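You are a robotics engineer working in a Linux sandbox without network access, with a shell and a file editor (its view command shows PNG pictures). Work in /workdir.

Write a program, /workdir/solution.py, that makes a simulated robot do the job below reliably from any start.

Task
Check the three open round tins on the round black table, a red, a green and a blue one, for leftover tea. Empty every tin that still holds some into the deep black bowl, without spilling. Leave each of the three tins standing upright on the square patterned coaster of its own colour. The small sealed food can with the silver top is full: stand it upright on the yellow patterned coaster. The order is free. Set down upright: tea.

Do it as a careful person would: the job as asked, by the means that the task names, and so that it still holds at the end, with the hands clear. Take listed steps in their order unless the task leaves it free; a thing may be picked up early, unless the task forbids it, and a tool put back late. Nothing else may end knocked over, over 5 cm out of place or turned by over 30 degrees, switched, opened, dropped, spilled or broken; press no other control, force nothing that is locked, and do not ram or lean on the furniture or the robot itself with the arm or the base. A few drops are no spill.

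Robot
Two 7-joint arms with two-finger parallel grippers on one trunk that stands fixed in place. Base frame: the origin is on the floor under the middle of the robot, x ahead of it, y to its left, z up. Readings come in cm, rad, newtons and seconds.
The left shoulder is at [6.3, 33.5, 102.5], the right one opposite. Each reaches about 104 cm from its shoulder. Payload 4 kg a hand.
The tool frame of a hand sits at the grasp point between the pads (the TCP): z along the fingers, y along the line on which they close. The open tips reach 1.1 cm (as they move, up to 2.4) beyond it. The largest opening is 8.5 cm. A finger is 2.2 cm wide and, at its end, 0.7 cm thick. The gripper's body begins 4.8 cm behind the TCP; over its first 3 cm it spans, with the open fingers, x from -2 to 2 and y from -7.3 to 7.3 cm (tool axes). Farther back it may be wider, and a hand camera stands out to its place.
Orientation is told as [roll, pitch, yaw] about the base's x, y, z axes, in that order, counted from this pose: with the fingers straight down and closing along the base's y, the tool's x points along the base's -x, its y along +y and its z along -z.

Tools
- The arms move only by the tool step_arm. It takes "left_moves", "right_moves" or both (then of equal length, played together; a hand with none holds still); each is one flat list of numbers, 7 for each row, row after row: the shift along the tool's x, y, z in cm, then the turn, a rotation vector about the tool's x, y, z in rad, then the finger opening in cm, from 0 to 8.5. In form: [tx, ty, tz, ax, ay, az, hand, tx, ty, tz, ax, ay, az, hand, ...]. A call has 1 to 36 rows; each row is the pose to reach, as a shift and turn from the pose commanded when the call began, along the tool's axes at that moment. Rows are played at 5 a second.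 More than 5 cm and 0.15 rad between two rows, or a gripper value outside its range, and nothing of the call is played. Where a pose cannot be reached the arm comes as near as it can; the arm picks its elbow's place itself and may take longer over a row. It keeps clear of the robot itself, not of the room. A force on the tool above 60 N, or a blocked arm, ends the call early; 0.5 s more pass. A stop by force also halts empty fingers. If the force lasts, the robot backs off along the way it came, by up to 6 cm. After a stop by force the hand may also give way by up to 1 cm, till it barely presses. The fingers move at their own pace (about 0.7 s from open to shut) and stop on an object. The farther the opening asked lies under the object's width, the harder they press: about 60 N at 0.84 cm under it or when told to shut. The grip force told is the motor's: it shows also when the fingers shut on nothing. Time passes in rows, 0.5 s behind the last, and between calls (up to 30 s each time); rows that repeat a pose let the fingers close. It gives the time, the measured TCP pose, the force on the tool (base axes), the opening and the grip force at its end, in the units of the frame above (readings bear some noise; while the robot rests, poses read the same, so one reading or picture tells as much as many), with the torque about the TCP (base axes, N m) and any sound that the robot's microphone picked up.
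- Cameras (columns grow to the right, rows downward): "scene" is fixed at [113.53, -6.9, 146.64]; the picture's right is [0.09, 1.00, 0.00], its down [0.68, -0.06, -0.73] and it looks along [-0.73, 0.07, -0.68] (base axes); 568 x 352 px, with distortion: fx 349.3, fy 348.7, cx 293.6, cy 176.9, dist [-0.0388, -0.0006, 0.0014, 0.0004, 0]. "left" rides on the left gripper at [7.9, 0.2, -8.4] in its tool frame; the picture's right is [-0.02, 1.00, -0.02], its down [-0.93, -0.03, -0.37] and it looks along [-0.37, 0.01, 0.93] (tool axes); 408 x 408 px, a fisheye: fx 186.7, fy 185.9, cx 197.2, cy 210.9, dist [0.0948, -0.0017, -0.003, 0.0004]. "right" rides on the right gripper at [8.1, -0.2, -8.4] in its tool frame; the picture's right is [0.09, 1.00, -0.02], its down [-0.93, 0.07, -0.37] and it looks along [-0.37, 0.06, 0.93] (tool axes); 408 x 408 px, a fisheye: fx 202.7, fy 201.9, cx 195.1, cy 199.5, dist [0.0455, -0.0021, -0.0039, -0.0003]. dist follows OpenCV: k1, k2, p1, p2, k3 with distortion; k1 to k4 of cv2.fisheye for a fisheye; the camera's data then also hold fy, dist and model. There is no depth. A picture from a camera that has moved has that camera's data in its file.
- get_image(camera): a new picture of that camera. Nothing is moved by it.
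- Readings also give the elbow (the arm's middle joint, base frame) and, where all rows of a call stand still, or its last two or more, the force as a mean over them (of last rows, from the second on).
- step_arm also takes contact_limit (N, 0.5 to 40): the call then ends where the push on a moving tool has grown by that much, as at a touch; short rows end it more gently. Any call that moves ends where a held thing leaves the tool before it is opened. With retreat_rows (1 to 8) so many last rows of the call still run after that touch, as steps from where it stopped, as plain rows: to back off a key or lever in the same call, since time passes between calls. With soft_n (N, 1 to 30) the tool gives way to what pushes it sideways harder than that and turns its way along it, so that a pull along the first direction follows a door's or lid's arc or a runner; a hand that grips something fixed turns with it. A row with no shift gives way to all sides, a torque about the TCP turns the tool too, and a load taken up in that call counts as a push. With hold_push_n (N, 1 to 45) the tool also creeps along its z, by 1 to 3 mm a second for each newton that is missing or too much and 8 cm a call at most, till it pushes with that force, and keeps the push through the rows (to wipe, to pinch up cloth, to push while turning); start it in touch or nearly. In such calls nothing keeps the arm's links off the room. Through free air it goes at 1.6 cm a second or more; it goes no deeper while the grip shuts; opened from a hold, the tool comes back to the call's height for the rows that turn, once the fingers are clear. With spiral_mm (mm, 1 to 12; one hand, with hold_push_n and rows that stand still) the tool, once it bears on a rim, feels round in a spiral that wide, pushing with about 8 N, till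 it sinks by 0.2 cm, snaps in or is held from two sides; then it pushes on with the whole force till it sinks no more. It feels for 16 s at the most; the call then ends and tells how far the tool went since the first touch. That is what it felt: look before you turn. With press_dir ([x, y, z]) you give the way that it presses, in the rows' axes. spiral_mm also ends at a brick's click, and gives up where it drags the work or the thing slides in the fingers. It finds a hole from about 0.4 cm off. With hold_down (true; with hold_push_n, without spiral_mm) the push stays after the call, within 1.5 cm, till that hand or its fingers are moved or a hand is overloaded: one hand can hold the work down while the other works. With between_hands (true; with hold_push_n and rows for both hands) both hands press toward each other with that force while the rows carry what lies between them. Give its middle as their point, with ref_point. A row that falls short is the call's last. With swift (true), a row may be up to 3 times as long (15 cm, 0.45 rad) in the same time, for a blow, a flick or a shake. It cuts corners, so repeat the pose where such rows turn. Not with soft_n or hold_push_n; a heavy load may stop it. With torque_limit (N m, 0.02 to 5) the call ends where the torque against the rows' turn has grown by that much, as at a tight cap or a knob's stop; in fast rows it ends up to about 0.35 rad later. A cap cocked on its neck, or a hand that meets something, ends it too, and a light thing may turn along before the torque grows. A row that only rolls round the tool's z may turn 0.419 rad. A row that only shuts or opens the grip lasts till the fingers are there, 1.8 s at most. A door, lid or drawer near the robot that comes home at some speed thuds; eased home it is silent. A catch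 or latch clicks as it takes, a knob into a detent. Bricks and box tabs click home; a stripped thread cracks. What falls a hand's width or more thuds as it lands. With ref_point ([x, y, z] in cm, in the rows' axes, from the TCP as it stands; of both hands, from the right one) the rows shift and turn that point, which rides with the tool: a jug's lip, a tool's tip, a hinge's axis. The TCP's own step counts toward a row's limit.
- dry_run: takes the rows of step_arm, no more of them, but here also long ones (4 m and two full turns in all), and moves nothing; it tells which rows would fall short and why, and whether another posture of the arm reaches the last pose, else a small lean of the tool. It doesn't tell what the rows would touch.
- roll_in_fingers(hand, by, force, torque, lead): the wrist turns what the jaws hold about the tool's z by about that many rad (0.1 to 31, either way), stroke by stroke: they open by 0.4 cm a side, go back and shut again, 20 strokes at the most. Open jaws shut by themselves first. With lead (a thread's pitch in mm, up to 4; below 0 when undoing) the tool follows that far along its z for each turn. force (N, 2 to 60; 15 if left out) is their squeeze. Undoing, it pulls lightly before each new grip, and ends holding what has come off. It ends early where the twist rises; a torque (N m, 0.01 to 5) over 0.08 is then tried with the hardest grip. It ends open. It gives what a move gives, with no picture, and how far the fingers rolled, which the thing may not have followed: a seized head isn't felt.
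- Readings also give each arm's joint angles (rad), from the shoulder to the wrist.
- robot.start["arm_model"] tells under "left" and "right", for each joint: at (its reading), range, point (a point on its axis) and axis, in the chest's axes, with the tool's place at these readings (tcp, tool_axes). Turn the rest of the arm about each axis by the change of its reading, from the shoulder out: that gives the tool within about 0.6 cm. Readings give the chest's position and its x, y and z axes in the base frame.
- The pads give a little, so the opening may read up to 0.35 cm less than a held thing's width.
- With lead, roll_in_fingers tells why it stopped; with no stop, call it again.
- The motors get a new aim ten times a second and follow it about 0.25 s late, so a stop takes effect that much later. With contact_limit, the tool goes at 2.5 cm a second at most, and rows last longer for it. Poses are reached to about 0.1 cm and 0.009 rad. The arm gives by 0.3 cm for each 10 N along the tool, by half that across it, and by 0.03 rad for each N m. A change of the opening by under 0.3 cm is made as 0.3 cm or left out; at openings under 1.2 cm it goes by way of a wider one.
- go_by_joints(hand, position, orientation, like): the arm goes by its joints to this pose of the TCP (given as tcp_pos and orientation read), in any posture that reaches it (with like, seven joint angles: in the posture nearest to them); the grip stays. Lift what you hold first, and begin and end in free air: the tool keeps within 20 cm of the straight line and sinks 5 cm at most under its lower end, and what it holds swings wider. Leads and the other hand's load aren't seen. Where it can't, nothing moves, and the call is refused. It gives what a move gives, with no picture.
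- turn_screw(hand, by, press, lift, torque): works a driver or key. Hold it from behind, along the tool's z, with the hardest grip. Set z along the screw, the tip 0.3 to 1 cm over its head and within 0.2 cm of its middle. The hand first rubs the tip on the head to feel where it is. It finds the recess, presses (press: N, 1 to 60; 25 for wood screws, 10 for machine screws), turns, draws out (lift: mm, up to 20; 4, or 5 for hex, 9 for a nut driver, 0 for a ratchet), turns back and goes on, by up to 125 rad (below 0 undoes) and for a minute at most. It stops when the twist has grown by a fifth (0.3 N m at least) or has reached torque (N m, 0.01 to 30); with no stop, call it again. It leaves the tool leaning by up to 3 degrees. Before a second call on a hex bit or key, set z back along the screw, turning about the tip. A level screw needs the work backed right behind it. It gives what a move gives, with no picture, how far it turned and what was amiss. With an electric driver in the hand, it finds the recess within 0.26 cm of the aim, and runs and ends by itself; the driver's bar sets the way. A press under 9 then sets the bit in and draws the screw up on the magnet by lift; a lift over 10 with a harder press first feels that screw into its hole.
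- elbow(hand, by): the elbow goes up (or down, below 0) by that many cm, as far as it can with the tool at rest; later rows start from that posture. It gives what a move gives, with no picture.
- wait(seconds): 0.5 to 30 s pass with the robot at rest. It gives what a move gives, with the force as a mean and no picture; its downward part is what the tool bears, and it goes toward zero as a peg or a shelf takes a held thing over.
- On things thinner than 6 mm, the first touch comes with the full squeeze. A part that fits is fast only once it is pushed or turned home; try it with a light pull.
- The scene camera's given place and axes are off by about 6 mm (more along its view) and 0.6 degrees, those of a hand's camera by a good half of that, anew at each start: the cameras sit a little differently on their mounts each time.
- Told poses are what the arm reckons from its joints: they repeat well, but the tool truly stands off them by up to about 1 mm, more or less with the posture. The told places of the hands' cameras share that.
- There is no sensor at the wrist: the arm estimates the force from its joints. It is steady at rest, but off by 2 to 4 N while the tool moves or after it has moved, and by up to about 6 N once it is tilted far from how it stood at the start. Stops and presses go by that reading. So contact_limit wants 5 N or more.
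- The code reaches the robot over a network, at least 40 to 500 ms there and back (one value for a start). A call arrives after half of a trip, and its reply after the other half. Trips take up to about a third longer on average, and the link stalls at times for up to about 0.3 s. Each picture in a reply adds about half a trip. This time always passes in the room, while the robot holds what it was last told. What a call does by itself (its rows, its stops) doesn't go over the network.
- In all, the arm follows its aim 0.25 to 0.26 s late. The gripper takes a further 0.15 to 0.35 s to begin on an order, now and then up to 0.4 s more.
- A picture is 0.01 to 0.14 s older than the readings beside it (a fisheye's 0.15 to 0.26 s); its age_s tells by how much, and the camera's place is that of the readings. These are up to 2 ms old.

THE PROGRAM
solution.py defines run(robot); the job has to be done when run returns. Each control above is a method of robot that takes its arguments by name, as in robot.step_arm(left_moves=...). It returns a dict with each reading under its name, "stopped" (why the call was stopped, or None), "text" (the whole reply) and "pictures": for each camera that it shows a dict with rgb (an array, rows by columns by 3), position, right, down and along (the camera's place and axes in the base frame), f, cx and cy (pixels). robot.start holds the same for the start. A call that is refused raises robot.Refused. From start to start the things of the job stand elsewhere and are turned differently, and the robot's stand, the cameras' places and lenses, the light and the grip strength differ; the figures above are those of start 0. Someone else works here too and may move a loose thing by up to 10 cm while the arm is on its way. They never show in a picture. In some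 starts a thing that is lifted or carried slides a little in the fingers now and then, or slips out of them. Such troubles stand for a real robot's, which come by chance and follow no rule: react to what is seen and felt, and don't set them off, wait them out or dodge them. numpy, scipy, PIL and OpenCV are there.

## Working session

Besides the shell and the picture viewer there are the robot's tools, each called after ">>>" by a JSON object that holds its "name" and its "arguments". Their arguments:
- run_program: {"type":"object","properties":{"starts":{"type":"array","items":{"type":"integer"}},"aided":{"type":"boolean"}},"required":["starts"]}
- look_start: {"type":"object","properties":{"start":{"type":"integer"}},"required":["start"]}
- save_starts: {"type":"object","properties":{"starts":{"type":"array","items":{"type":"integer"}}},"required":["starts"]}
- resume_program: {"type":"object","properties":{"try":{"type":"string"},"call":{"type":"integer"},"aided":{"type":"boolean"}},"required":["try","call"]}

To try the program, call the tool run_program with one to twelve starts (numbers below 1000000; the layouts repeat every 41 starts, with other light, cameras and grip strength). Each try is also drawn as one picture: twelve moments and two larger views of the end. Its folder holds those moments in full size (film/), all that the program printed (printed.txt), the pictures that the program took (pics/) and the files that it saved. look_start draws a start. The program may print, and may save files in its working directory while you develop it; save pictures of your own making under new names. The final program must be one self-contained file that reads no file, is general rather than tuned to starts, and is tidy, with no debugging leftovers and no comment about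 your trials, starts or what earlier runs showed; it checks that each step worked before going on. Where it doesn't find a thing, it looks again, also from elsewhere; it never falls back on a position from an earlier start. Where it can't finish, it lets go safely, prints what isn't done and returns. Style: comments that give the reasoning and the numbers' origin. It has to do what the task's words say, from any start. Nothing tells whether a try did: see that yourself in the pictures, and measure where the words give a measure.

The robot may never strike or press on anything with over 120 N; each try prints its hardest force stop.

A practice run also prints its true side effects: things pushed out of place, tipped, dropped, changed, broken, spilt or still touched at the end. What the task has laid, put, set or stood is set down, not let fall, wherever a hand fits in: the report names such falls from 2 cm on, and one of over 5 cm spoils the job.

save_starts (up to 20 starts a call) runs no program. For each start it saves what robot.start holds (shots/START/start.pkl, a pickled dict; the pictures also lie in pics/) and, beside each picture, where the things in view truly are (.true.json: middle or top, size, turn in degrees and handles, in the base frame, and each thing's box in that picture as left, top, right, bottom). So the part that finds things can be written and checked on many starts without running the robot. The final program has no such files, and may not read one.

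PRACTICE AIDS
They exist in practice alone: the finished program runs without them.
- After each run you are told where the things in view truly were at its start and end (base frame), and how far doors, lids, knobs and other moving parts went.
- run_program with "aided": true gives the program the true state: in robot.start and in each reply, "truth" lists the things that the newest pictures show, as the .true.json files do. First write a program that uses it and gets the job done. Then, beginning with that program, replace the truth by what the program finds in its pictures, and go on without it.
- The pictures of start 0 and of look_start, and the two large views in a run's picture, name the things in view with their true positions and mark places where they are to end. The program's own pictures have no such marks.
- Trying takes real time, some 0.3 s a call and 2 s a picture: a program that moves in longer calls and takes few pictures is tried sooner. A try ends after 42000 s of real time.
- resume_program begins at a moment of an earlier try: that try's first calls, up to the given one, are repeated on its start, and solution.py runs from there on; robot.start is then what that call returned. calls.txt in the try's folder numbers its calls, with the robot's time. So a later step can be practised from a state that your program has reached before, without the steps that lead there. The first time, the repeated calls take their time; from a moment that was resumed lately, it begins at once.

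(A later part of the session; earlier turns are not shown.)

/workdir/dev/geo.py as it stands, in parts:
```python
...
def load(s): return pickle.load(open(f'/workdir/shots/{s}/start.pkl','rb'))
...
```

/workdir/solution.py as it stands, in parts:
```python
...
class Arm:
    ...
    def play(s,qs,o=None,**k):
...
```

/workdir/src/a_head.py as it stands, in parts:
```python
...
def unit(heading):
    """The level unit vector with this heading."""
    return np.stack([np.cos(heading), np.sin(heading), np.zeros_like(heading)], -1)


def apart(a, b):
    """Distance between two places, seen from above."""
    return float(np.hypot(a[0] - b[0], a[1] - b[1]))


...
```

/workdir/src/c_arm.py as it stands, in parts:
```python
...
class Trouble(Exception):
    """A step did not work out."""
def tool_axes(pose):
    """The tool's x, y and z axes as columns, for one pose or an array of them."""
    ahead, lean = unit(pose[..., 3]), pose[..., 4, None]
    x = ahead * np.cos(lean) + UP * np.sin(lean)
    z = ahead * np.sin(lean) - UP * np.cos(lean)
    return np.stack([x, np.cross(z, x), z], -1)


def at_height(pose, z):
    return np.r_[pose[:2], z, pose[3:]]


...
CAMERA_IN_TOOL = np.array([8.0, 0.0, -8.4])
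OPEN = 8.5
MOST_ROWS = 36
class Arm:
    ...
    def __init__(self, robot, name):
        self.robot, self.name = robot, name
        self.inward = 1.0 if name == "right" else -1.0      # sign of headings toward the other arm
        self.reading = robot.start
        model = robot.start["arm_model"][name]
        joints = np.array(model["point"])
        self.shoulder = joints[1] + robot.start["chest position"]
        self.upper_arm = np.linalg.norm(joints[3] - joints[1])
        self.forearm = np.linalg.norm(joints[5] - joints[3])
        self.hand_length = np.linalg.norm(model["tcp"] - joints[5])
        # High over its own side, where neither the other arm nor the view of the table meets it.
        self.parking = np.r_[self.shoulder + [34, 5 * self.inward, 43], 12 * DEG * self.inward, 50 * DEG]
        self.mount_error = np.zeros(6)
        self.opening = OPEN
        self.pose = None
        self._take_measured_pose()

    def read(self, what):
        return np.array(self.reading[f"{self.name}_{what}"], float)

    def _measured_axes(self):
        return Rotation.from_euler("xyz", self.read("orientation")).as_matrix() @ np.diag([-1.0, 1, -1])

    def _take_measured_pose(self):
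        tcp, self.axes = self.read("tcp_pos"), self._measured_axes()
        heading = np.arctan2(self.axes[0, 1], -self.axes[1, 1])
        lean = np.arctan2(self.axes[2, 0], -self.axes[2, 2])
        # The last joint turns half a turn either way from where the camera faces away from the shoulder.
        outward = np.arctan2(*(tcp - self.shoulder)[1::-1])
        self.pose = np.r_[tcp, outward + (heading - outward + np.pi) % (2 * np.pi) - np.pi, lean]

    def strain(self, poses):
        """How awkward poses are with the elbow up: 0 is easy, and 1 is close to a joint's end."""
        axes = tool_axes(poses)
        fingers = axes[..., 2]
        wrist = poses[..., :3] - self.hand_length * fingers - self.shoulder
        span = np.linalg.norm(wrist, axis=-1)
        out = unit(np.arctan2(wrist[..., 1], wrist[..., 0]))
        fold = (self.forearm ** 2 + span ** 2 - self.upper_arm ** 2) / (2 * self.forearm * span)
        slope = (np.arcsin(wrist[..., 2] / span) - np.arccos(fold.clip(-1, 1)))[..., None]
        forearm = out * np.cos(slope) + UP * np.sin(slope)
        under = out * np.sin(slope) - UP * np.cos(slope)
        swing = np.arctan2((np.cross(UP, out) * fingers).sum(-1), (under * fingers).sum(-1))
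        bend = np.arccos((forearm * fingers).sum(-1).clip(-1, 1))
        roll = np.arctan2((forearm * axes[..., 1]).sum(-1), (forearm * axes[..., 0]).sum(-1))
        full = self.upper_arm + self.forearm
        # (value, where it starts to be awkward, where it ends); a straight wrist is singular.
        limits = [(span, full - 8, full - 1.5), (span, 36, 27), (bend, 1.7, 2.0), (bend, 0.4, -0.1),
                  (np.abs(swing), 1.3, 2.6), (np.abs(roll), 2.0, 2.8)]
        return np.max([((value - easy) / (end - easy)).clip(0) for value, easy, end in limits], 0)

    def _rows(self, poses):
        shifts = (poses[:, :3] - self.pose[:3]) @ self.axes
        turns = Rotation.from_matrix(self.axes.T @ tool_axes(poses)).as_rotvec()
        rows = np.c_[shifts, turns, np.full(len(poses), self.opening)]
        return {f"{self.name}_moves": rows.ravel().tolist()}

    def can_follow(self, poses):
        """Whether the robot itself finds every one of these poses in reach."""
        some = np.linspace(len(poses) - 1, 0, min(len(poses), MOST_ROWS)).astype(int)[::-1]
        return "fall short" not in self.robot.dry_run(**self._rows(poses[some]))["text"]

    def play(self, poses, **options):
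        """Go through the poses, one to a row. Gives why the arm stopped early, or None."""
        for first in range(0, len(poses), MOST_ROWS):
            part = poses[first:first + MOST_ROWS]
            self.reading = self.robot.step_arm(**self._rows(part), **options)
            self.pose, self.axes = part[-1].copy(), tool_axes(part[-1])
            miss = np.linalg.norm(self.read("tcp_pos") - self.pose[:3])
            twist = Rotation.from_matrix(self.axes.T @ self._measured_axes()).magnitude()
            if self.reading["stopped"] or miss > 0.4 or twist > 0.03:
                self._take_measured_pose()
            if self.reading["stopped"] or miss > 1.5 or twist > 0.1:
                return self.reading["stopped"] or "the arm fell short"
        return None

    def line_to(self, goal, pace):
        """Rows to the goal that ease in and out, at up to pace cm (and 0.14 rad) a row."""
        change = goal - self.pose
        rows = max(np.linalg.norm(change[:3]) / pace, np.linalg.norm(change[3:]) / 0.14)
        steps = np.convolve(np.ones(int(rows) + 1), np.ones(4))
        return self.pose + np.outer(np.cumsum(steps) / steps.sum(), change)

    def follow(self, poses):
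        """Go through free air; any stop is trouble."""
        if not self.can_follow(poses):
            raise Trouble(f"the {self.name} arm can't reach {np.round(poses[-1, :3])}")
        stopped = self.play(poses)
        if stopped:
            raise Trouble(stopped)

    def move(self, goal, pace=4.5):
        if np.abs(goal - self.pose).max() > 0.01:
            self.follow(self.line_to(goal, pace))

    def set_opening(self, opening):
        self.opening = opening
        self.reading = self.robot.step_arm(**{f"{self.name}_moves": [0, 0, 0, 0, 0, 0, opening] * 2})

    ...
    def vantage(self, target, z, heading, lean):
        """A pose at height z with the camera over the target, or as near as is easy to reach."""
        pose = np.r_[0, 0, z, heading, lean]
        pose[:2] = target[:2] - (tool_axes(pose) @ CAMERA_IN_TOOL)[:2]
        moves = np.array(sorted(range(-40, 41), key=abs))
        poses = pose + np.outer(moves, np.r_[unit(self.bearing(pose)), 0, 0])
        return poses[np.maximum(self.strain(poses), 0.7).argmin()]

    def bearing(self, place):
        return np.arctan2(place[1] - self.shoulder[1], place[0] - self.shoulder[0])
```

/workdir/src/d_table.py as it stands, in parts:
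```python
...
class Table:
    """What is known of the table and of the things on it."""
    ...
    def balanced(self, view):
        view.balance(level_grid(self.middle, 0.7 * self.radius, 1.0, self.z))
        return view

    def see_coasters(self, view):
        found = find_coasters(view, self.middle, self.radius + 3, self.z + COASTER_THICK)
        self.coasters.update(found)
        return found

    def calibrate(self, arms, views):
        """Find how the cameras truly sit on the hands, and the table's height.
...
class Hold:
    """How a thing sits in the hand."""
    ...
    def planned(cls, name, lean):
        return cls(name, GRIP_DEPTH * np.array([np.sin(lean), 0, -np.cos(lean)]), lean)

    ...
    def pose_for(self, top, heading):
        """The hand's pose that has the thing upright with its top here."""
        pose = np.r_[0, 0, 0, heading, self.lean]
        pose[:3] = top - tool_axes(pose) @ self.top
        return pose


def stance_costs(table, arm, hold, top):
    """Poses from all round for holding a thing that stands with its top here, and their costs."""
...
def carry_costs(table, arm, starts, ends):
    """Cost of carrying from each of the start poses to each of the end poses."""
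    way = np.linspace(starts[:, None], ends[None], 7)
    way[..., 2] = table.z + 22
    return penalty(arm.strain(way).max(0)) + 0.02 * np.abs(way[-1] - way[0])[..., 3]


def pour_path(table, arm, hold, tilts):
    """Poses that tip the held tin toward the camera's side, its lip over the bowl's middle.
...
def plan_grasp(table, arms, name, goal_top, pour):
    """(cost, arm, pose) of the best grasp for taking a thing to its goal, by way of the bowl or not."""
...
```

```bash
cd /workdir; cat > src/e_job.py <<'E'
# ------------------------------------------------------------------------------- the job

class Job:
    def __init__(self, robot):
        self.robot = robot
        self.arms = [Arm(robot, "left"), Arm(robot, "right")]
        self.table = None

    def take_turn(self, arm):
        for other in self.arms:
            if other is not arm:
                other.move(other.parking)

    def look(self, arm):
        return self.table.balanced(arm.look())

    def survey(self):
        views = [arm.view(self.robot.start) for arm in self.arms]
        table = self.table = Table(views, np.array([55.0, 0.0]))
        views = [table.balanced(view) for view in views]
        for arm in self.arms:
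            self.take_turn(arm)
            out = arm.bearing(table.middle)
            for turn, lean, height, aside in ((130, 0, 30, (0, 0)), (80, 25, 20, (6, -4)), (20, 30, 30, (8, 0)),
                                              (-30, 5, 20, (-4, 0)), (-75, 15, 28, (0, 4))):
                target = table.middle + aside[0] * unit(out) + aside[1] * unit(out + arm.inward * np.pi / 2)
                arm.move(arm.vantage(target, table.z + height, out + arm.inward * turn * DEG, lean * DEG))
                views.append(self.look(arm))
        table.calibrate(self.arms, views)
        for name in SIZE:
            table.tops[name] = find_upright(views[-4:], name, table.middle, table.radius, table.z)

    def handle(self, name):
        table = self.table
        pour = name in ("red", "green")
        goal = table.coasters[COASTER_OF[name]] + SIZE[name][1] * UP
        cost, arm, pose = plan_grasp(table, self.arms, name, goal, pour)
        print(name, round(cost, 2), arm.name, pose[3:] / DEG)
        hold = Hold.planned(name, pose[4])
        self.take_turn(arm)
        high = table.z + 22
        for z, half in ((high, 14), (table.z + 15, 3)):
            arm.move(at_height(pose, z))
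            view = self.look(arm)
            table.tops[name] = find_upright([view], name, table.tops[name], half, table.z)
            self.check(name)
            pose = hold.pose_for(np.r_[table.tops[name][:2], table.z + SIZE[name][1]], pose[3])
        arm.move(at_height(pose, arm.pose[2]))
        print(arm.play(arm.line_to(pose, 1.0), contact_limit=8))
        arm.set_opening(0)
        self.look(arm)
        arm.move(at_height(pose, pose[2] + 1.5), 1.0)
        self.look(arm)
        arm.move(at_height(pose, high), 2.0)
        self.look(arm)
        if pour:
            tilts = np.r_[np.arange(0, 45, 2.5), np.arange(45, 65, 2.5), np.arange(65, 100, 1.5), np.arange(100, 111, 2.5)] * DEG
            path = pour_path(table, arm, hold, tilts)
            arm.move(path[0], 2.0)
            self.look(arm)
            arm.follow(path)
            self.robot.wait(seconds=1.5)
            self.look(arm)
            arm.follow(pour_path(table, arm, hold, np.r_[np.arange(110, 45, -5), np.arange(45, -1, -2.5)] * DEG))
            arm.move(at_height(arm.pose, high), 2.0)
            self.look(arm)
        puts, costs = stance_costs(table, arm, hold, goal)
        put = puts[(costs + carry_costs(table, arm, arm.pose[None], puts)[0]).argmin()]
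        arm.move(at_height(put, high) - 9 * np.r_[unit(put[3]), 0, 0], 2.5)
        print(table.see_coasters(self.look(arm)).keys())
        put = hold.pose_for(table.coasters[COASTER_OF[name]] + SIZE[name][1] * UP, put[3])
        arm.move(at_height(put, high), 2.5)
        arm.move(at_height(put, put[2] + 3), 2.0)
        self.look(arm)
        print(arm.play(arm.line_to(at_height(put, put[2] - 1), 0.2), contact_limit=6), arm.pose - put)
        arm.set_opening(OPEN)
        arm.move(at_height(arm.pose, high), 2.5)
        table.tops[name] = find_upright([self.look(arm)], name, put, 5, table.z)
        self.check(name)

    def check(self, name):
        pass


def run(robot):
    job = Job(robot)
    job.survey()
    for name in ("can", "blue", "green", "red"):
        try:
            job.handle(name)
        except Trouble as e:
            print("TROUBLE", e)
            for arm in job.arms:
                job.look(arm)
            robot.get_image(camera="scene")
            return
E
cat > dev/wrap.py <<'E'


# ---- development hooks
import pickle as _pk, sys as _sys
np.set_printoptions(precision=2, suppress=True, linewidth=200)
_NM = {'red': 'thyme tea caddy', 'green': 'green tea caddy', 'blue': 'black tea caddy', 'can': 'can of vegetables', 'bowl': 'deep bowl'}
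_S = dict(truth=[], views=[], calls=[], job=None, name=None, t=0)
class _Rb:
    def __init__(s, r): s.r = r; s.start = r.start; s.Refused = r.Refused
    def __getattr__(s, n):
        def f(**k):
            o = getattr(s.r, n)(**k)
            if o.get('truth'): _S['truth'] = o['truth']
            if 'time_s' in o: _S['t'] = o['time_s']
            _S['calls'].append((n, {a: b for a, b in k.items() if 'moves' not in a}, {a: b for a, b in o.items() if a != 'pictures'}))
            ex = [l for l in o['text'].split('\n') if not l.startswith(('left', 'right', 'chest', 'time_s', 'taken', 'every row')) or 'short' in l]
            if ex and 'by as much as was asked' not in ''.join(ex) or len(ex) > 1: print('#', len(_S['calls']), _S['t'], n, ex)
            return o
        return f
def _tr(name):
    t = [t for t in _S['truth'] if t['name'] == _NM.get(name)]
    return t[0] if t else None
_view = Arm.view
def _v(self, reply):
    v = _view(self, reply)
    f = _sys._getframe(1); st = []
    while f and len(st) < 6: st.append(f.f_code.co_name); f = f.f_back
    t = _tr(_S['name'])
    _S['views'].append(dict(pic=v.picture, hand=self.name, tcp=v.tcp, axes=v.tool_axes, opening=float(self.read('opening')), cmd=self.opening, truth=reply.get('truth'), stack=st, name=_S['name'], call=len(_S['calls']), pose=self.pose.copy()))
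    if t and self.opening < 8:
        print('#  held', len(_S['calls']), _S['t'], (t['centre'] - v.tcp) @ v.tool_axes, 'tilt', t['tilt'], 'z', round(v.tcp[2], 1), 'open', self.read('opening'), self.read('grasp_force'))
    return v
Arm.view = _v
_h = Job.handle
def _hh(self, name, *a):
    _S['name'] = name
    return _h(self, name, *a)
Job.handle = _hh
_fu = find_upright
def find_upright(views, name, *a):
    r = _fu(views, name, *a); t = _tr(name)
    if t and (name == _S['name'] or r is None or apart(r, t['centre']) > .5): print('#  find', len(_S['calls']), name, None if r is None else r - np.r_[t['centre'][:2], t['foot_top_z'][1]])
    return r
_cal = Table.calibrate
def _c(self, arms, views):
    r = _cal(self, arms, views)
    _S['cal'] = dict(z=self.z, middle=self.middle, radius=self.radius, err={a.name: a.mount_error.copy() for a in arms})
    print('#  cal z', round(self.z, 2), (_tr('bowl') or {}).get('foot_top_z'), self.middle, self.radius, [a.mount_error * [1, 1, 1, 57, 57, 57] for a in arms])
    return r
Table.calibrate = _c
_run = run
def run(robot):
    try: _run(_Rb(robot))
    finally:
        C = [c[2] for c in _S['calls'] if 'left_elbow' in c[2]]
        if C and 'cal' in _S: print('#  left elbow max rel', round(max(c['left_elbow'][1] for c in C) - _S['cal']['middle'][1], 1), 'views', len(_S['views']))
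        for v in _S['views']:
            v['pic'] = dict(v['pic']); v['png'] = cv2.imencode('.png', v['pic'].pop('rgb'))[1]
        _pk.dump({k: _S.get(k) for k in ('views', 'calls', 'cal')}, open('log.pkl', 'wb'))
E
cat > build.sh <<'E'
#!/bin/bash
cd /workdir; cat src/[a-z]_*.py > solution.py
for w in "$@"; do cat dev/$w.py >> solution.py; done
python3 -c "import ast;ast.parse(open('solution.py').read())"
E
chmod +x build.sh; ./build.sh wrap
```

```text
(no output)
```

>>> {"name": "run_program", "arguments": {"starts": [0,2], "aided": true}}

```text
start 0: the program crashed; ended at 5 s after 1 calls; force stops 0; side effects: none; picture: runs/003_start0/film.png
truly, at the start (base frame, cm): thyme tea caddy middle [61.8, -17.9, 77.6], turned 89.0 degrees; deep bowl middle [53.1, 1.4, 78.1], turned -137.0 degrees; carpet-pattern coaster middle [65.9, 16.0, 72.8], turned 111.0 degrees; green tea caddy middle [47.8, -17.6, 77.6], turned 89.0 degrees; carpet-pattern coaster middle [72.7, -7.8, 72.8], turned 107.0 degrees; black tea caddy middle [47.4, 17.4, 77.6], turned 89.0 degrees; carpet-pattern coaster middle [73.4, 5.4, 72.8], turned 92.0 degrees; can of vegetables middle [38.1, 5.6, 76.7], turned 42.0 degrees; carpet-pattern coaster middle [37.1, -7.6, 72.8], turned 92.0 degrees
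truly, at the end (base frame, cm): thyme tea caddy middle [61.8, -17.9, 77.6], turned 89.0 degrees; deep bowl middle [53.1, 1.4, 78.1], turned -137.0 degrees; carpet-pattern coaster middle [65.9, 16.0, 72.8], turned 111.0 degrees; green tea caddy middle [47.8, -17.6, 77.6], turned 89.0 degrees; carpet-pattern coaster middle [72.7, -7.8, 72.8], turned 107.0 degrees; black tea caddy middle [47.4, 17.4, 77.6], turned 89.0 degrees; carpet-pattern coaster middle [73.4, 5.4, 72.8], turned 92.0 degrees; can of vegetables middle [38.1, 5.6, 76.7], turned 42.0 degrees; carpet-pattern coaster middle [37.1, -7.6, 72.8], turned 92.0 degrees
# 1 0 dry_run ['right hand would fall short: row 8, 9, 10, 11 (row 8: joint 6 at its end (1 is at the shoulder); short by 0.5 cm and 0.035 rad; another posture of the arm reaches the last pose)']
Traceback (most recent call last):
  File "solution.py", line 808, in run
    try: _run(_Rb(robot))
         ~~~~^^^^^^^^^^^^
  File "solution.py", line 746, in run
    job.survey()
    ~~~~~~~~~~^^
  File "solution.py", line 681, in survey
    self.take_turn(arm)
    ~~~~~~~~~~~~~~^^^^^
  File "solution.py", line 671, in take_turn
    other.move(other.parking)
    ~~~~~~~~~~^^^^^^^^^^^^^^^
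  File "solution.py", line 464, in move
    self.follow(self.line_to(goal, pace))
    ~~~~~~~~~~~^^^^^^^^^^^^^^^^^^^^^^^^^^
  File "solution.py", line 457, in follow
    raise Trouble(f"the {self.name} arm can't reach {np.round(poses[-1, :3])}")
<run_path>.Trouble: the right arm can't reach [ 40. -28. 145.]

start 2: the program ran to its end; ended at 86 s after 53 calls; force stops 0; side effects: none; picture: runs/003_start2/film.png
truly, at the start (base frame, cm): thyme tea caddy middle [66.7, -13.7, 77.8], turned 85.0 degrees; deep bowl middle [62.6, 5.0, 78.3], turned -36.0 degrees; carpet-pattern coaster middle [79.3, 7.9, 73.1], turned -76.0 degrees; green tea caddy middle [52.8, -12.6, 77.8], turned 85.0 degrees; carpet-pattern coaster middle [78.7, -4.2, 73.1], turned -94.0 degrees; black tea caddy middle [54.6, 22.4, 77.8], turned 85.0 degrees; carpet-pattern coaster middle [42.2, -1.8, 73.1], turned 78.0 degrees; can of vegetables middle [43.0, 11.1, 76.9], turned -170.0 degrees; carpet-pattern coaster middle [72.5, 19.5, 73.1], turned 101.0 degrees
truly, at the end (base frame, cm): thyme tea caddy middle [66.7, -13.7, 77.8], turned 85.0 degrees; deep bowl middle [62.6, 5.0, 78.3], turned -36.0 degrees; carpet-pattern coaster middle [79.3, 7.9, 73.1], turned -76.0 degrees; green tea caddy middle [52.8, -12.6, 77.8], turned 85.0 degrees; carpet-pattern coaster middle [78.7, -4.2, 73.1], turned -94.0 degrees; black tea caddy middle [54.6, 22.4, 77.8], turned 85.0 degrees; carpet-pattern coaster middle [42.2, -1.8, 73.1], turned 78.0 degrees; can of vegetables middle [43.0, 11.1, 76.9], turned -170.0 degrees; carpet-pattern coaster middle [72.5, 19.5, 73.1], turned 101.0 degrees
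#  cal z 72.83 [72.8, 83.9] [61.06  1.94 72.83] 28.0 [array([ 0.24, -0.1 , -0.07,  0.2 , -0.18, -0.15]), array([ 0.03,  0.15,  0.08,  0.27, -0.29,  0.07])]
can 0.23 left [-81.29  20.  ]
# 48 81.3 step_arm ['the left upper arm leant on something, up to 68 N', 'hardest press of base, trunk or arm so far: 66 N', 'stops so far: 1', 'stopped in row 7 (left hand): the arm was blocked (upper arm on something outside); the commanded pose is now the measured one']
TROUBLE stopped in row 7 (left hand): the arm was blocked (upper arm on something outside); the commanded pose is now the measured one
# 49 82.8 wait ['hardest press of base, trunk or arm so far: 66 N', 'stops so far: 1']
# 51 84.7 wait ['hardest press of base, trunk or arm so far: 66 N', 'stops so far: 1']
#  left elbow max rel 53.0 views 14
```

```bash
cd /workdir; ls runs/003_start2 runs/003_start2/film | tr '\n' ' '; python3 - <<'E'
import pickle
L=pickle.load(open('runs/003_start2/log.pkl','rb'))
for i,(n,k,o) in enumerate(L['calls']):
    if n=='step_arm':
        for h in ('left','right'):
            if h+' joints allow' in o['text']: print(i+1,h,o['time_s'],o[h+'_tcp_pos'],o[h+'_orientation'],o[h+'_joint angles'],o[h+'_elbow'])
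E
```

```text
runs/003_start2: calls.txt film film.png log.pkl pics printed.txt solution.py  runs/003_start2/film: 00_0s.png 01_6s.png 02_18s.png 03_23s.png 04_33s.png 05_42s.png 06_53s.png 07_58s.png 08_70s.png 09_78s.png 10_86s.png 11_86s.png 2 right 12.3 [40.32, -28.45, 145.5] [-0.004, 0.871, -2.933] [-1.461, -0.365, -0.422, 1.033, -1.012, 1.838, 0.644] [3.7, -17.9, 141.69]
4 left 15.5 [60.71, 7.55, 105.02] [0.005, 0.002, 0.335] [0.351, 0.782, -0.257, 0.696, 0.183, 1.682, 2.292] [33.9, 23.39, 132.41]
8 left 20.6 [66.18, 6.57, 95.16] [0.002, 0.442, 1.213] [0.126, 1.002, -0.302, 0.667, -0.187, 1.524, 1.644] [41.2, 29.1, 125.29]
12 left 25.8 [64.66, 0.03, 105.05] [0.004, 0.522, 2.262] [0.394, 0.562, -0.017, 1.206, -0.281, 0.92, 0.592] [26.91, 24.89, 138.11]
16 left 30.8 [48.84, 4.03, 95.04] [0.004, 0.089, 3.135] [0.822, 0.525, 0.318, 1.494, -0.129, 1.07, -0.487] [20.89, 17.79, 138.79]
20 left 35.6 [53.52, -5.36, 102.97] [-0.002, 0.264, -2.368] [1.014, 0.792, 0.559, 0.813, -0.127, 1.567, -1.386] [22.49, 7.7, 131.81]
24 left 41.9 [39.97, 28.57, 145.54] [-0.002, 0.875, 2.927] [1.459, -0.412, 0.403, 1.061, 0.756, 1.684, -0.415] [4.72, 49.59, 141.1]
26 right 47.8 [60.2, -4.14, 105.02] [0.002, 0.003, -0.288] [0.246, 0.932, -0.997, 0.611, 0.763, 1.812, 2.089] [38.59, -25.59, 128.0]
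30 right 53.0 [64.74, -3.32, 95.03] [0.002, 0.435, -1.157] [0.03, 1.131, -1.028, 0.651, 0.461, 1.552, 1.4] [43.91, -32.68, 120.91]
34 right 58.2 [64.62, 4.14, 105.02] [0.005, 0.522, -2.206] [0.105, 0.73, -0.785, 1.1, 0.41, 0.972, 0.175] [33.61, -30.79, 134.1]
38 right 63.2 [49.03, -0.72, 95.0] [0.002, 0.088, -3.08] [0.407, 0.614, -0.456, 1.388, 0.349, 1.145, -0.857] [28.29, -24.09, 136.99]
42 right 68.2 [53.12, 8.98, 103.01] [-0.002, 0.265, 2.418] [0.806, 0.845, -0.157, 0.656, 0.386, 1.656, -1.606] [28.12, -10.69, 130.51]
46 right 78.4 [40.22, -28.5, 145.49] [-0.003, 0.875, -2.93] [0.572, -0.297, 0.243, 1.058, 0.141, 1.496, -0.04] [-3.9, -39.99, 142.81]
48 left 81.3 [40.87, 23.34, 131.8] [-0.04, 0.722, 2.594] [1.606, -0.555, 0.564, 1.48, 0.627, 1.452, -0.335] [7.41, 54.8, 138.39]
```

View /workdir/runs/003_start2/film.png

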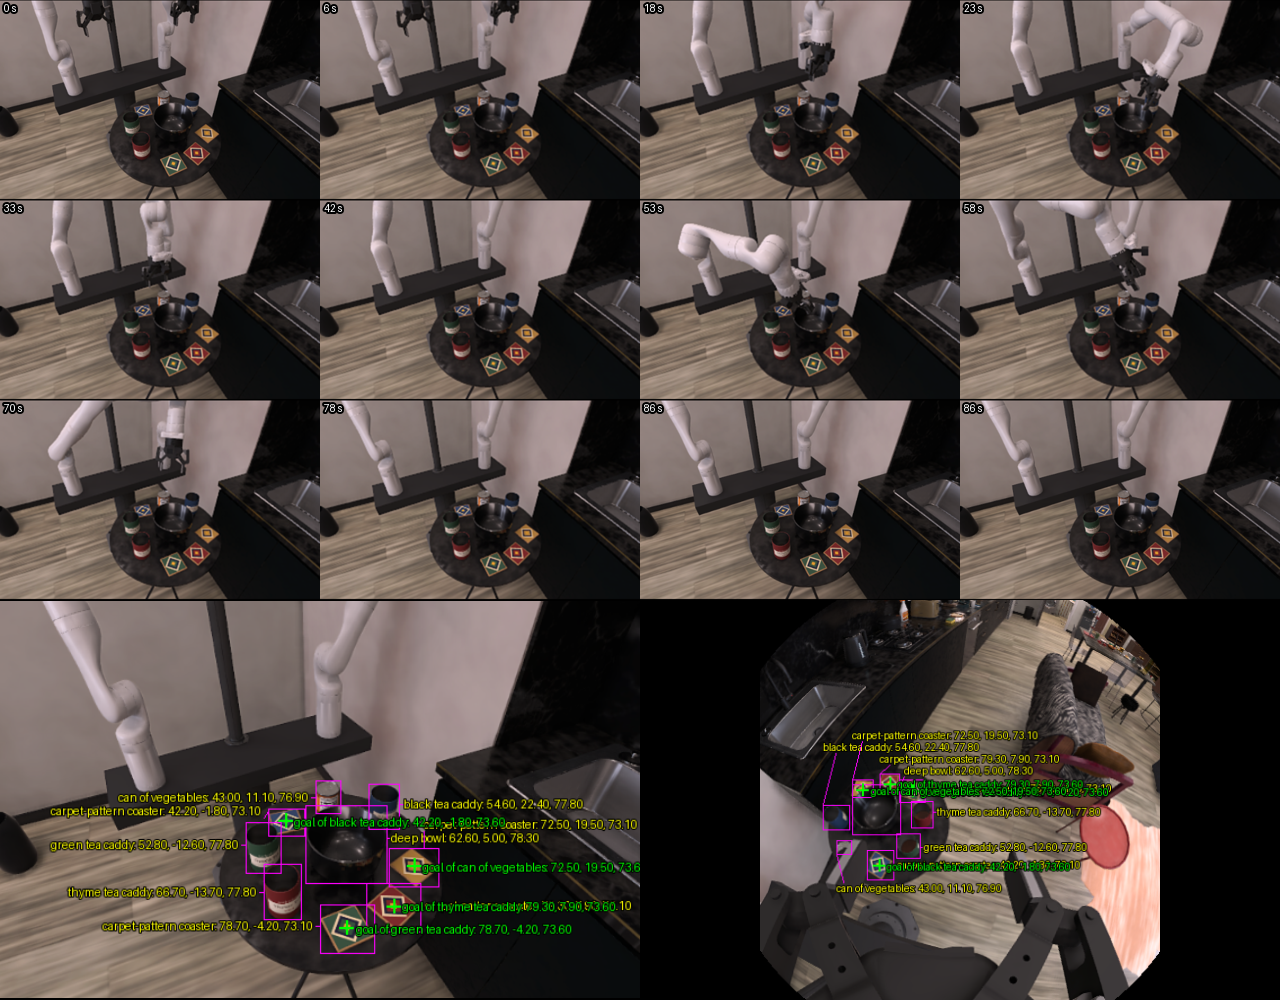

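```bash
cd /workdir; cat > dev/t3.py <<'E'
import sys,time,types; sys.path.insert(0,'/workdir/dev')
from geo import *
exec(''.join(open(f'/workdir/src/{n}.py').read() for n in('a_head','b_vision','c_arm','d_table')))
np.set_printoptions(precision=2,suppress=True,linewidth=200)
d=load(2);L=pickle.load(open('runs/003_start2/log.pkl','rb'))
def fk(m,q):
    R=np.eye(3);t=np.array(d['chest position']);P=[];A=[]
    for p,a,dq in zip(np.array(m['point']),np.array(m['axis']),q-m['at']):
        P.append(R@p+t);A.append(R@a);r=Rot.from_rotvec(a*dq).as_matrix();t=t+R@(p-r@p);R=R@r
    return R@m['tcp']+t,R@np.array(m['tool_axes']).T,np.array(P),np.array(A)
for h in('left','right'):
    a=Arm(types.SimpleNamespace(start=d),h);m=d['arm_model'][h]
    for n,k,o in L['calls']:
        if n=='step_arm' and h+' joints allow' in o['text']:
            q=a.read('joint angles');p0=a.pose;a.reading=o;a._take_measured_pose()
            for p in np.linspace(p0,a.pose,40):
                for _ in range(2):
                    t,R,P,A=fk(m,q);J=np.vstack([np.cross(A,t-P).T/100,A.T]);e=np.r_[(p[:3]-t)/100,Rot.from_matrix(tool_axes(p)@R.T).as_rotvec()]
                    q=q+J.T@np.linalg.solve(J@J.T+1e-5*np.eye(6),e)
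            print(h,q-a.read('joint angles'),fk(m,q)[2][3]-a.read('elbow'),fk(m,a.read('joint angles'))[0]-a.pose[:3])
E
python3 dev/t3.py
```

```text
left [ 0.   -0.    0.02  0.01 -0.02 -0.01  0.01] [-0.11 -0.03  0.17] [ 0.   -0.07 -0.03]
left [-0.  0.  0. -0. -0.  0.  0.] [-0.05  0.02  0.01] [-0.04 -0.06 -0.01]
left [-0.01 -0.   -0.02  0.    0.02 -0.   -0.01] [ 0.05  0.19 -0.01] [ 0.05 -0.01  0.08]
left [ 0.01  0.    0.02 -0.   -0.01  0.    0.01] [-0.11 -0.23 -0.05] [-0.01  0.04 -0.02]
left [ 0.    0.    0.01  0.   -0.01 -0.    0.  ] [-0.07 -0.09 -0.05] [0.01 0.   0.1 ]
left [-0.02  0.   -0.    0.   -0.02 -0.01  0.01] [-0.33 -0.16  0.09] [-0.03  0.   -0.03]
left [ 0.04 -0.02  0.01 -0.01  0.01  0.01 -0.03] [ 0.92  0.64 -0.39] [ 0.02  0.06 -0.08]
right [ 1.44  0.1   0.43  0.01  0.83 -0.33 -0.47] [ -8.67 -15.41   1.41] [-0.01 -0.09 -0.01]
right [-0.    0.02 -0.06 -0.01  0.06  0.02 -0.02] [ 0.49 -0.18 -0.52] [-0.05 -0.02 -0.04]
right [-0.    0.01 -0.03 -0.    0.03  0.01 -0.01] [ 0.11 -0.16 -0.37] [-0.03 -0.03  0.03]
right [ 0.   -0.    0.01 -0.   -0.01  0.    0.01] [-0.    0.01  0.07] [-0.04  0.04  0.  ]
right [ 0.   -0.    0.01  0.   -0.01 -0.    0.01] [-0.06  0.07  0.08] [ 0.01 -0.01  0.05]
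right [-0.    0.   -0.02 -0.    0.01  0.   -0.  ] [ 0.17 -0.08 -0.11] [ 0.11 -0.09  0.07]
right [ 0.05 -0.    0.01  0.    0.04  0.   -0.02] [ 0.25 -0.69 -0.1 ] [-0.02 -0.1  -0.01]
```

```bash
cd /workdir; python3 - <<'E'
s=open('src/c_arm.py').read()
a=s.index('    def strain(self, poses):');b=s.index('    def _rows(self, poses):')
s=s[:a]+'''    def posture(self, poses):
        """The joint angles that reach poses with the elbow up, as near as the links allow."""
        axes = tool_axes(poses)
        fingers = axes[..., 2]
        wrist = poses[..., :3] - self.hand_length * fingers - self.shoulder
        span, bearing = np.linalg.norm(wrist, axis=-1), np.arctan2(wrist[..., 1], wrist[..., 0])
        rise, out = np.arcsin(wrist[..., 2] / span), unit(bearing)
        upper, fore = (np.arccos(((a * a + span * span - b * b) / (2 * a * span)).clip(-1, 1))
                       for a, b in ((self.upper_arm, self.forearm), (self.forearm, self.upper_arm)))
        slope = (rise - fore)[..., None]
        forearm = out * np.cos(slope) + UP * np.sin(slope)
        under = out * np.sin(slope) - UP * np.cos(slope)
        swing = np.arctan2((np.cross(out, UP) * fingers).sum(-1), (under * fingers).sum(-1))
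        bend = np.arccos((forearm * fingers).sum(-1).clip(-1, 1))
        roll = np.arctan2((forearm * axes[..., 1]).sum(-1), (forearm * axes[..., 0]).sum(-1))
        return np.stack([self.inward * bearing, np.pi / 2 - rise - upper, 0 * span, upper + fore,
                         self.inward * swing, bend, self.inward * roll], -1)

    def strain(self, poses):
        """How awkward poses are: 0 is easy, and 1 is close to a joint's end or a singularity."""
        _, shoulder, _, elbow, swing, bend, roll = np.moveaxis(self.posture(poses), -1, 0)
        # (angle, where it starts to be awkward, where it ends)
        limits = [(shoulder, 0.3, 0.0), (elbow, 0.9, 0.4), (elbow, 2.1, 2.45), (bend, 1.7, 2.0),
                  (bend, 0.4, -0.1), (np.abs(swing), 1.3, 2.6), (np.abs(roll), 2.0, 2.8)]
        return np.max([((angle - easy) / (end - easy)).clip(0) for angle, easy, end in limits], 0)

    def _links(self, angles):
        """TCP, tool axes, and the joints' points and axes at these joint angles."""
        turn, shift = np.eye(3), np.array(self.robot.start["chest position"])
        points, axes = [], []
        for point, axis, angle in zip(np.array(self.model["point"]), np.array(self.model["axis"]),
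                                      angles - self.model["at"]):
            points.append(turn @ point + shift)
            axes.append(turn @ axis)
            step = cv2.Rodrigues(axis * angle)[0]
            turn, shift = turn @ step, shift + turn @ (point - step @ point)
        return (turn @ self.model["tcp"] + shift, turn @ np.transpose(self.model["tool_axes"]),
                np.array(points), np.array(axes))

    def _leftmost_joint(self, poses):
        """How far left elbow and wrist get along the poses, if the joints turn as little as they can."""
        angles, leftmost = self.read("joint angles"), -np.inf
        for pose in np.repeat(poses, 2, 0):
            tcp, tool, points, axes = self._links(angles)
            jacobian = np.vstack([np.cross(axes, tcp - points).T / 100, axes.T])
            miss = np.r_[(pose[:3] - tcp) / 100, cv2.Rodrigues(tool_axes(pose) @ tool.T)[0].ravel()]
            angles = angles + jacobian.T @ np.linalg.solve(jacobian @ jacobian.T + 1e-4 * np.eye(6), miss)
            leftmost = max(leftmost, points[3:, 1].max())
        return leftmost

'''+s[b:]
s=s.replace('''        """Whether the robot itself finds every one of these poses in reach."""
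''','''        """Whether the arm stays off the wall and the robot finds each of these poses in reach."""
        if self._leftmost_joint(poses) > max(self.left_bound, self.read("elbow")[1] + 1):
            return False
''')
s=s.replace('''        if not self.can_follow(poses):
            raise Trouble(f"the {self.name} arm can't reach {np.round(poses[-1, :3])}")
''','''        if not self.can_follow(poses):
            self.reading = self.robot.elbow(hand=self.name, by=20)
            if not self.can_follow(poses):
                raise Trouble(f"the {self.name} arm can't reach {np.round(poses[-1, :3])}")
''')
s=s.replace('''    def set_opening(self''','''    def travel(self, goal):
        """Take the empty hand from one high pose to another, and end with the elbow up.

        Rows would let the elbow drift from trip to trip, so this goes by the joints if it can.
        """
        if np.abs(goal - self.pose).max() < 0.01:
            return
        orientation = Rotation.from_matrix(tool_axes(goal) @ ZERO_AXES).as_euler("xyz")
        try:
            self.reading = self.robot.go_by_joints(hand=self.name, position=goal[:3].tolist(),
                                                   orientation=orientation.tolist(),
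                                                   like=self.posture(goal).tolist())
        except self.robot.Refused:
            self.move(goal)
            return
        stopped = self._arrive(goal)
        if stopped:
            raise Trouble(stopped)

    def set_opening(self''')
a=s.index('    def play(self');b=s.index('    def line_to(')
s=s[:a]+'''    def _arrive(self, goal):
        """Note where a call that aimed at the goal has left the arm. Gives what went amiss, or None."""
        self.pose, self.axes = goal.copy(), tool_axes(goal)
        miss = np.linalg.norm(self.read("tcp_pos") - goal[:3])
        twist = Rotation.from_matrix(self.axes.T @ self._measured_axes()).magnitude()
        if self.reading["stopped"] or miss > 0.4 or twist > 0.03:     # well beyond the usual miss
            self._take_measured_pose()
        return self.reading["stopped"] or ("the arm fell short" if miss > 1.5 or twist > 0.1 else None)

    def play(self, poses, **options):
        """Go through the poses, one to a row. Gives why the arm stopped early, or None."""
        for first in range(0, len(poses), MOST_ROWS):
            part = poses[first:first + MOST_ROWS]
            self.reading = self.robot.step_arm(**self._rows(part), **options)
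            stopped = self._arrive(part[-1])
            if stopped:
                return stopped
        return None

'''+s[b:]
s=s.replace('@ np.diag([-1.0, 1, -1])','@ ZERO_AXES').replace('OPEN = 8.5','ZERO_AXES = np.diag([-1.0, 1.0, -1.0])      # the tool\'s axes at orientation [0, 0, 0]\nOPEN = 8.5')
s=s.replace('        model = robot.start["arm_model"][name]\n        joints = np.array(model["point"])','        self.model = robot.start["arm_model"][name]\n        joints = np.array(self.model["point"])').replace('norm(model["tcp"]','norm(self.model["tcp"]')
s=s.replace('[34, 5 * self.inward, 43], 12 * DEG * self.inward, 50 * DEG]','[62, 4 * self.inward, 38], 4 * DEG * self.inward, 55 * DEG]\n        self.left_bound = abs(self.shoulder[1]) + 4     # the robot\'s own width is known to be free')
open('src/c_arm.py','w').write(s)
s=open('src/e_job.py').read()
s=s.replace('other.move(other.parking)','other.travel(other.parking)').replace('arm.move(arm.vantage','arm.travel(arm.vantage').replace('''        for z, half in''','''        arm.travel(at_height(pose, high))
        for z, half in''').replace('''        for name in SIZE:
''','''        for arm in self.arms:
            arm.left_bound = max(arm.left_bound, table.middle[1] + table.radius + 15)
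        for name in SIZE:
''')
open('src/e_job.py','w').write(s)
E
python3 dev/t2.py | awk '{print $4,$11,$12,$18,$19,$20}' | tr '\n' ';'; cat > dev/t3.py <<'E'
import sys,time,types; sys.path.insert(0,'/workdir/dev')
from geo import *
exec(''.join(open(f'/workdir/src/{n}.py').read() for n in('a_head','b_vision','c_arm','d_table')))
np.set_printoptions(precision=2,suppress=True,linewidth=200)
for h in('left','right'):
    a=Arm(types.SimpleNamespace(start=load(2)),h)
    for p in (a.parking,np.array([57,-3,92,2.44*a.inward,-1.4])):
        q=a.posture(p);t,R,_,_=a._links(q);print(q,t-p[:3],np.abs(R-tool_axes(p)).max())
E
python3 dev/t3.py; ./build.sh wrap
```

```text
0.07 blue 0.17 | green 0.14;0.09 blue 0.18 | green 0.29;0.20 blue 0.03 | green 1.05;0.08 blue 0.01 | green 0.48;0.10 blue 0.15 | green 0.15;0.17 blue 0.12 | green 0.10;0.06 blue 0.15 | green 0.10;0.06 blue 0.07 | green 0.13;0.10 blue 0.15 green 0.07 l;0.11 blue 0.03 | green 0.58;0.06 blue 0.03 | green 0.11;0.02 blue 0.35 | green 0.42;0.07 blue 0.07 | green 0.13;0.10 blue 0.07 | green 0.13;0.05 blue 0.15 | green 0.40;0.11 blue 0.03 | green 0.31;0.95 0.05 r green 0.19 l;1.69 blue 0.13 | green 0.59;0.04 blue 0.06 | green 1.31;0.05 blue 0.05 | green 0.13;[ 0.06  0.21  0.    0.87 -0.01  1.09  0.01] [-0.02 -0.67 -0.02] 0.00011682259503725345
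[1.11 1.19 0.   1.1  1.28 1.64 0.82] [-0.12 -0.56 -0.02] 9.08198541979549e-05
[ 0.06  0.21  0.    0.87 -0.01  1.09  0.01] [-0.29  0.59 -0.  ] 7.908195351082975e-05
[1.07 1.1  0.   1.37 1.31 1.56 0.66] [-0.39  0.48 -0.01] 8.608012333854997e-05
```

>>> {"name": "run_program", "arguments": {"starts": [2], "aided": true}}

```text
start 2: the program ran to its end; ended at 245 s after 136 calls; force stops 0; side effects: caddy5 is still touched; picture: runs/004_start2/film.png
truly, at the start (base frame, cm): thyme tea caddy middle [66.7, -13.7, 77.8], turned 85.0 degrees; deep bowl middle [62.6, 5.0, 78.3], turned -36.0 degrees; carpet-pattern coaster middle [79.3, 7.9, 73.1], turned -76.0 degrees; green tea caddy middle [52.8, -12.6, 77.8], turned 85.0 degrees; carpet-pattern coaster middle [78.7, -4.2, 73.1], turned -94.0 degrees; black tea caddy middle [54.6, 22.4, 77.8], turned 85.0 degrees; carpet-pattern coaster middle [42.2, -1.8, 73.1], turned 78.0 degrees; can of vegetables middle [43.0, 11.1, 76.9], turned -170.0 degrees; carpet-pattern coaster middle [72.5, 19.5, 73.1], turned 101.0 degrees
truly, at the end (base frame, cm): thyme tea caddy middle [66.7, -13.7, 77.8], turned 85.0 degrees; deep bowl middle [62.6, 5.0, 78.3], turned -36.0 degrees; carpet-pattern coaster middle [79.3, 7.9, 73.1], turned -76.0 degrees; green tea caddy middle [52.8, -12.5, 92.4], turned 85.0 degrees; carpet-pattern coaster middle [78.7, -4.2, 73.1], turned -94.0 degrees; black tea caddy middle [42.1, -1.8, 78.3], turned 68.0 degrees; carpet-pattern coaster middle [42.2, -1.8, 73.1], turned 78.0 degrees; can of vegetables middle [72.5, 19.6, 77.4], turned -161.0 degrees; carpet-pattern coaster middle [72.6, 19.5, 73.1], turned 101.0 degrees; black side table middle [60.9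, 1.8, 36.5], turned 85.0 degrees
truly, parts that move: sink cupboard left door turns from 0 (shut) to 100 (open) degrees: 0 at the start, 0 to 0 on the way, 0 at the end
#  cal z 72.86 [72.8, 83.9] [61.06  1.94 72.86] 28.0 [array([ 0.26, -0.09, -0.06,  0.19, -0.15, -0.13]), array([ 0.02,  0.15,  0.07,  0.27, -0.32,  0.1 ])]
can 0.19 left [-81.31  20.  ]
#  find 36 can [-0.07 -0.16  0.42]
#  find 40 can [-0.1  -0.12  0.36]
None
#  held 46 109.8 [-0.64  0.01  1.42] tilt 0 z 78.4 open 6.8 20.4
#  held 50 114.0 [-0.66  0.05  1.39] tilt 0 z 79.9 open 6.8 21.0
#  held 54 119.2 [-0.6  -0.    1.37] tilt 0 z 94.9 open 6.8 21.0
#  held 58 125.5 [-0.71  0.    1.4 ] tilt 0 z 94.9 open 6.8 21.2
dict_keys(['green', 'red', 'yellow'])
#  held 64 133.6 [-0.63 -0.05  1.41] tilt 0 z 81.9 open 6.8 21.1
stopped in row 21 (left hand): the force on the tool changed by as much as was asked; the commanded pose now lies on the row's line, as far along as the tool got [ 0.01 -0.02  0.   -0.    0.  ]
#  find 70 can [-0.1   0.04 -0.11]
blue 0.03 right [19.14 25.  ]
#  find 74 blue [0.01 0.08 0.12]
#  find 78 blue [-0.04  0.03  0.08]
None
#  held 84 169.7 [-1.07  0.03  2.24] tilt 0 z 80.3 open 7.4 21.2
#  held 88 173.7 [-1.09  0.02  2.16] tilt 0 z 81.7 open 7.4 20.5
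#  held 92 178.7 [-1.08  0.02  2.19] tilt 0 z 94.8 open 7.4 20.5
#  held 96 185.2 [-1.06 -0.02  2.21] tilt 0 z 94.8 open 7.4 20.0
dict_keys(['blue'])
#  held 102 192.7 [-1.03 -0.03  2.23] tilt 0 z 83.8 open 7.4 20.5
stopped in row 20 (right hand): the force on the tool changed by as much as was asked; the commanded pose now lies on the row's line, as far along as the tool got [-0.01  0.05  0.03 -0.    0.  ]
#  find 108 blue [-0.07  0.1  -0.18]
green 1.13 left [-14.63  35.  ]
#  find 112 green [-0.09  0.06  0.2 ]
#  find 116 green [-0.13  0.06  0.13]
None
#  held 122 229.7 [-1.27 -0.11  2.09] tilt 0 z 80.2 open 7.49 21.6
#  held 126 233.7 [-1.3   0.01  2.04] tilt 0 z 81.7 open 7.49 20.7
#  held 130 238.9 [-1.27 -0.06  2.01] tilt 0 z 94.8 open 7.49 20.4
TROUBLE the left arm can't reach [61. 10. 93.]
#  held 133 241.9 [-1.27 -0.06  2.01] tilt 0 z 94.8 open 7.49 20.7
#  left elbow max rel 33.1 views 35
```

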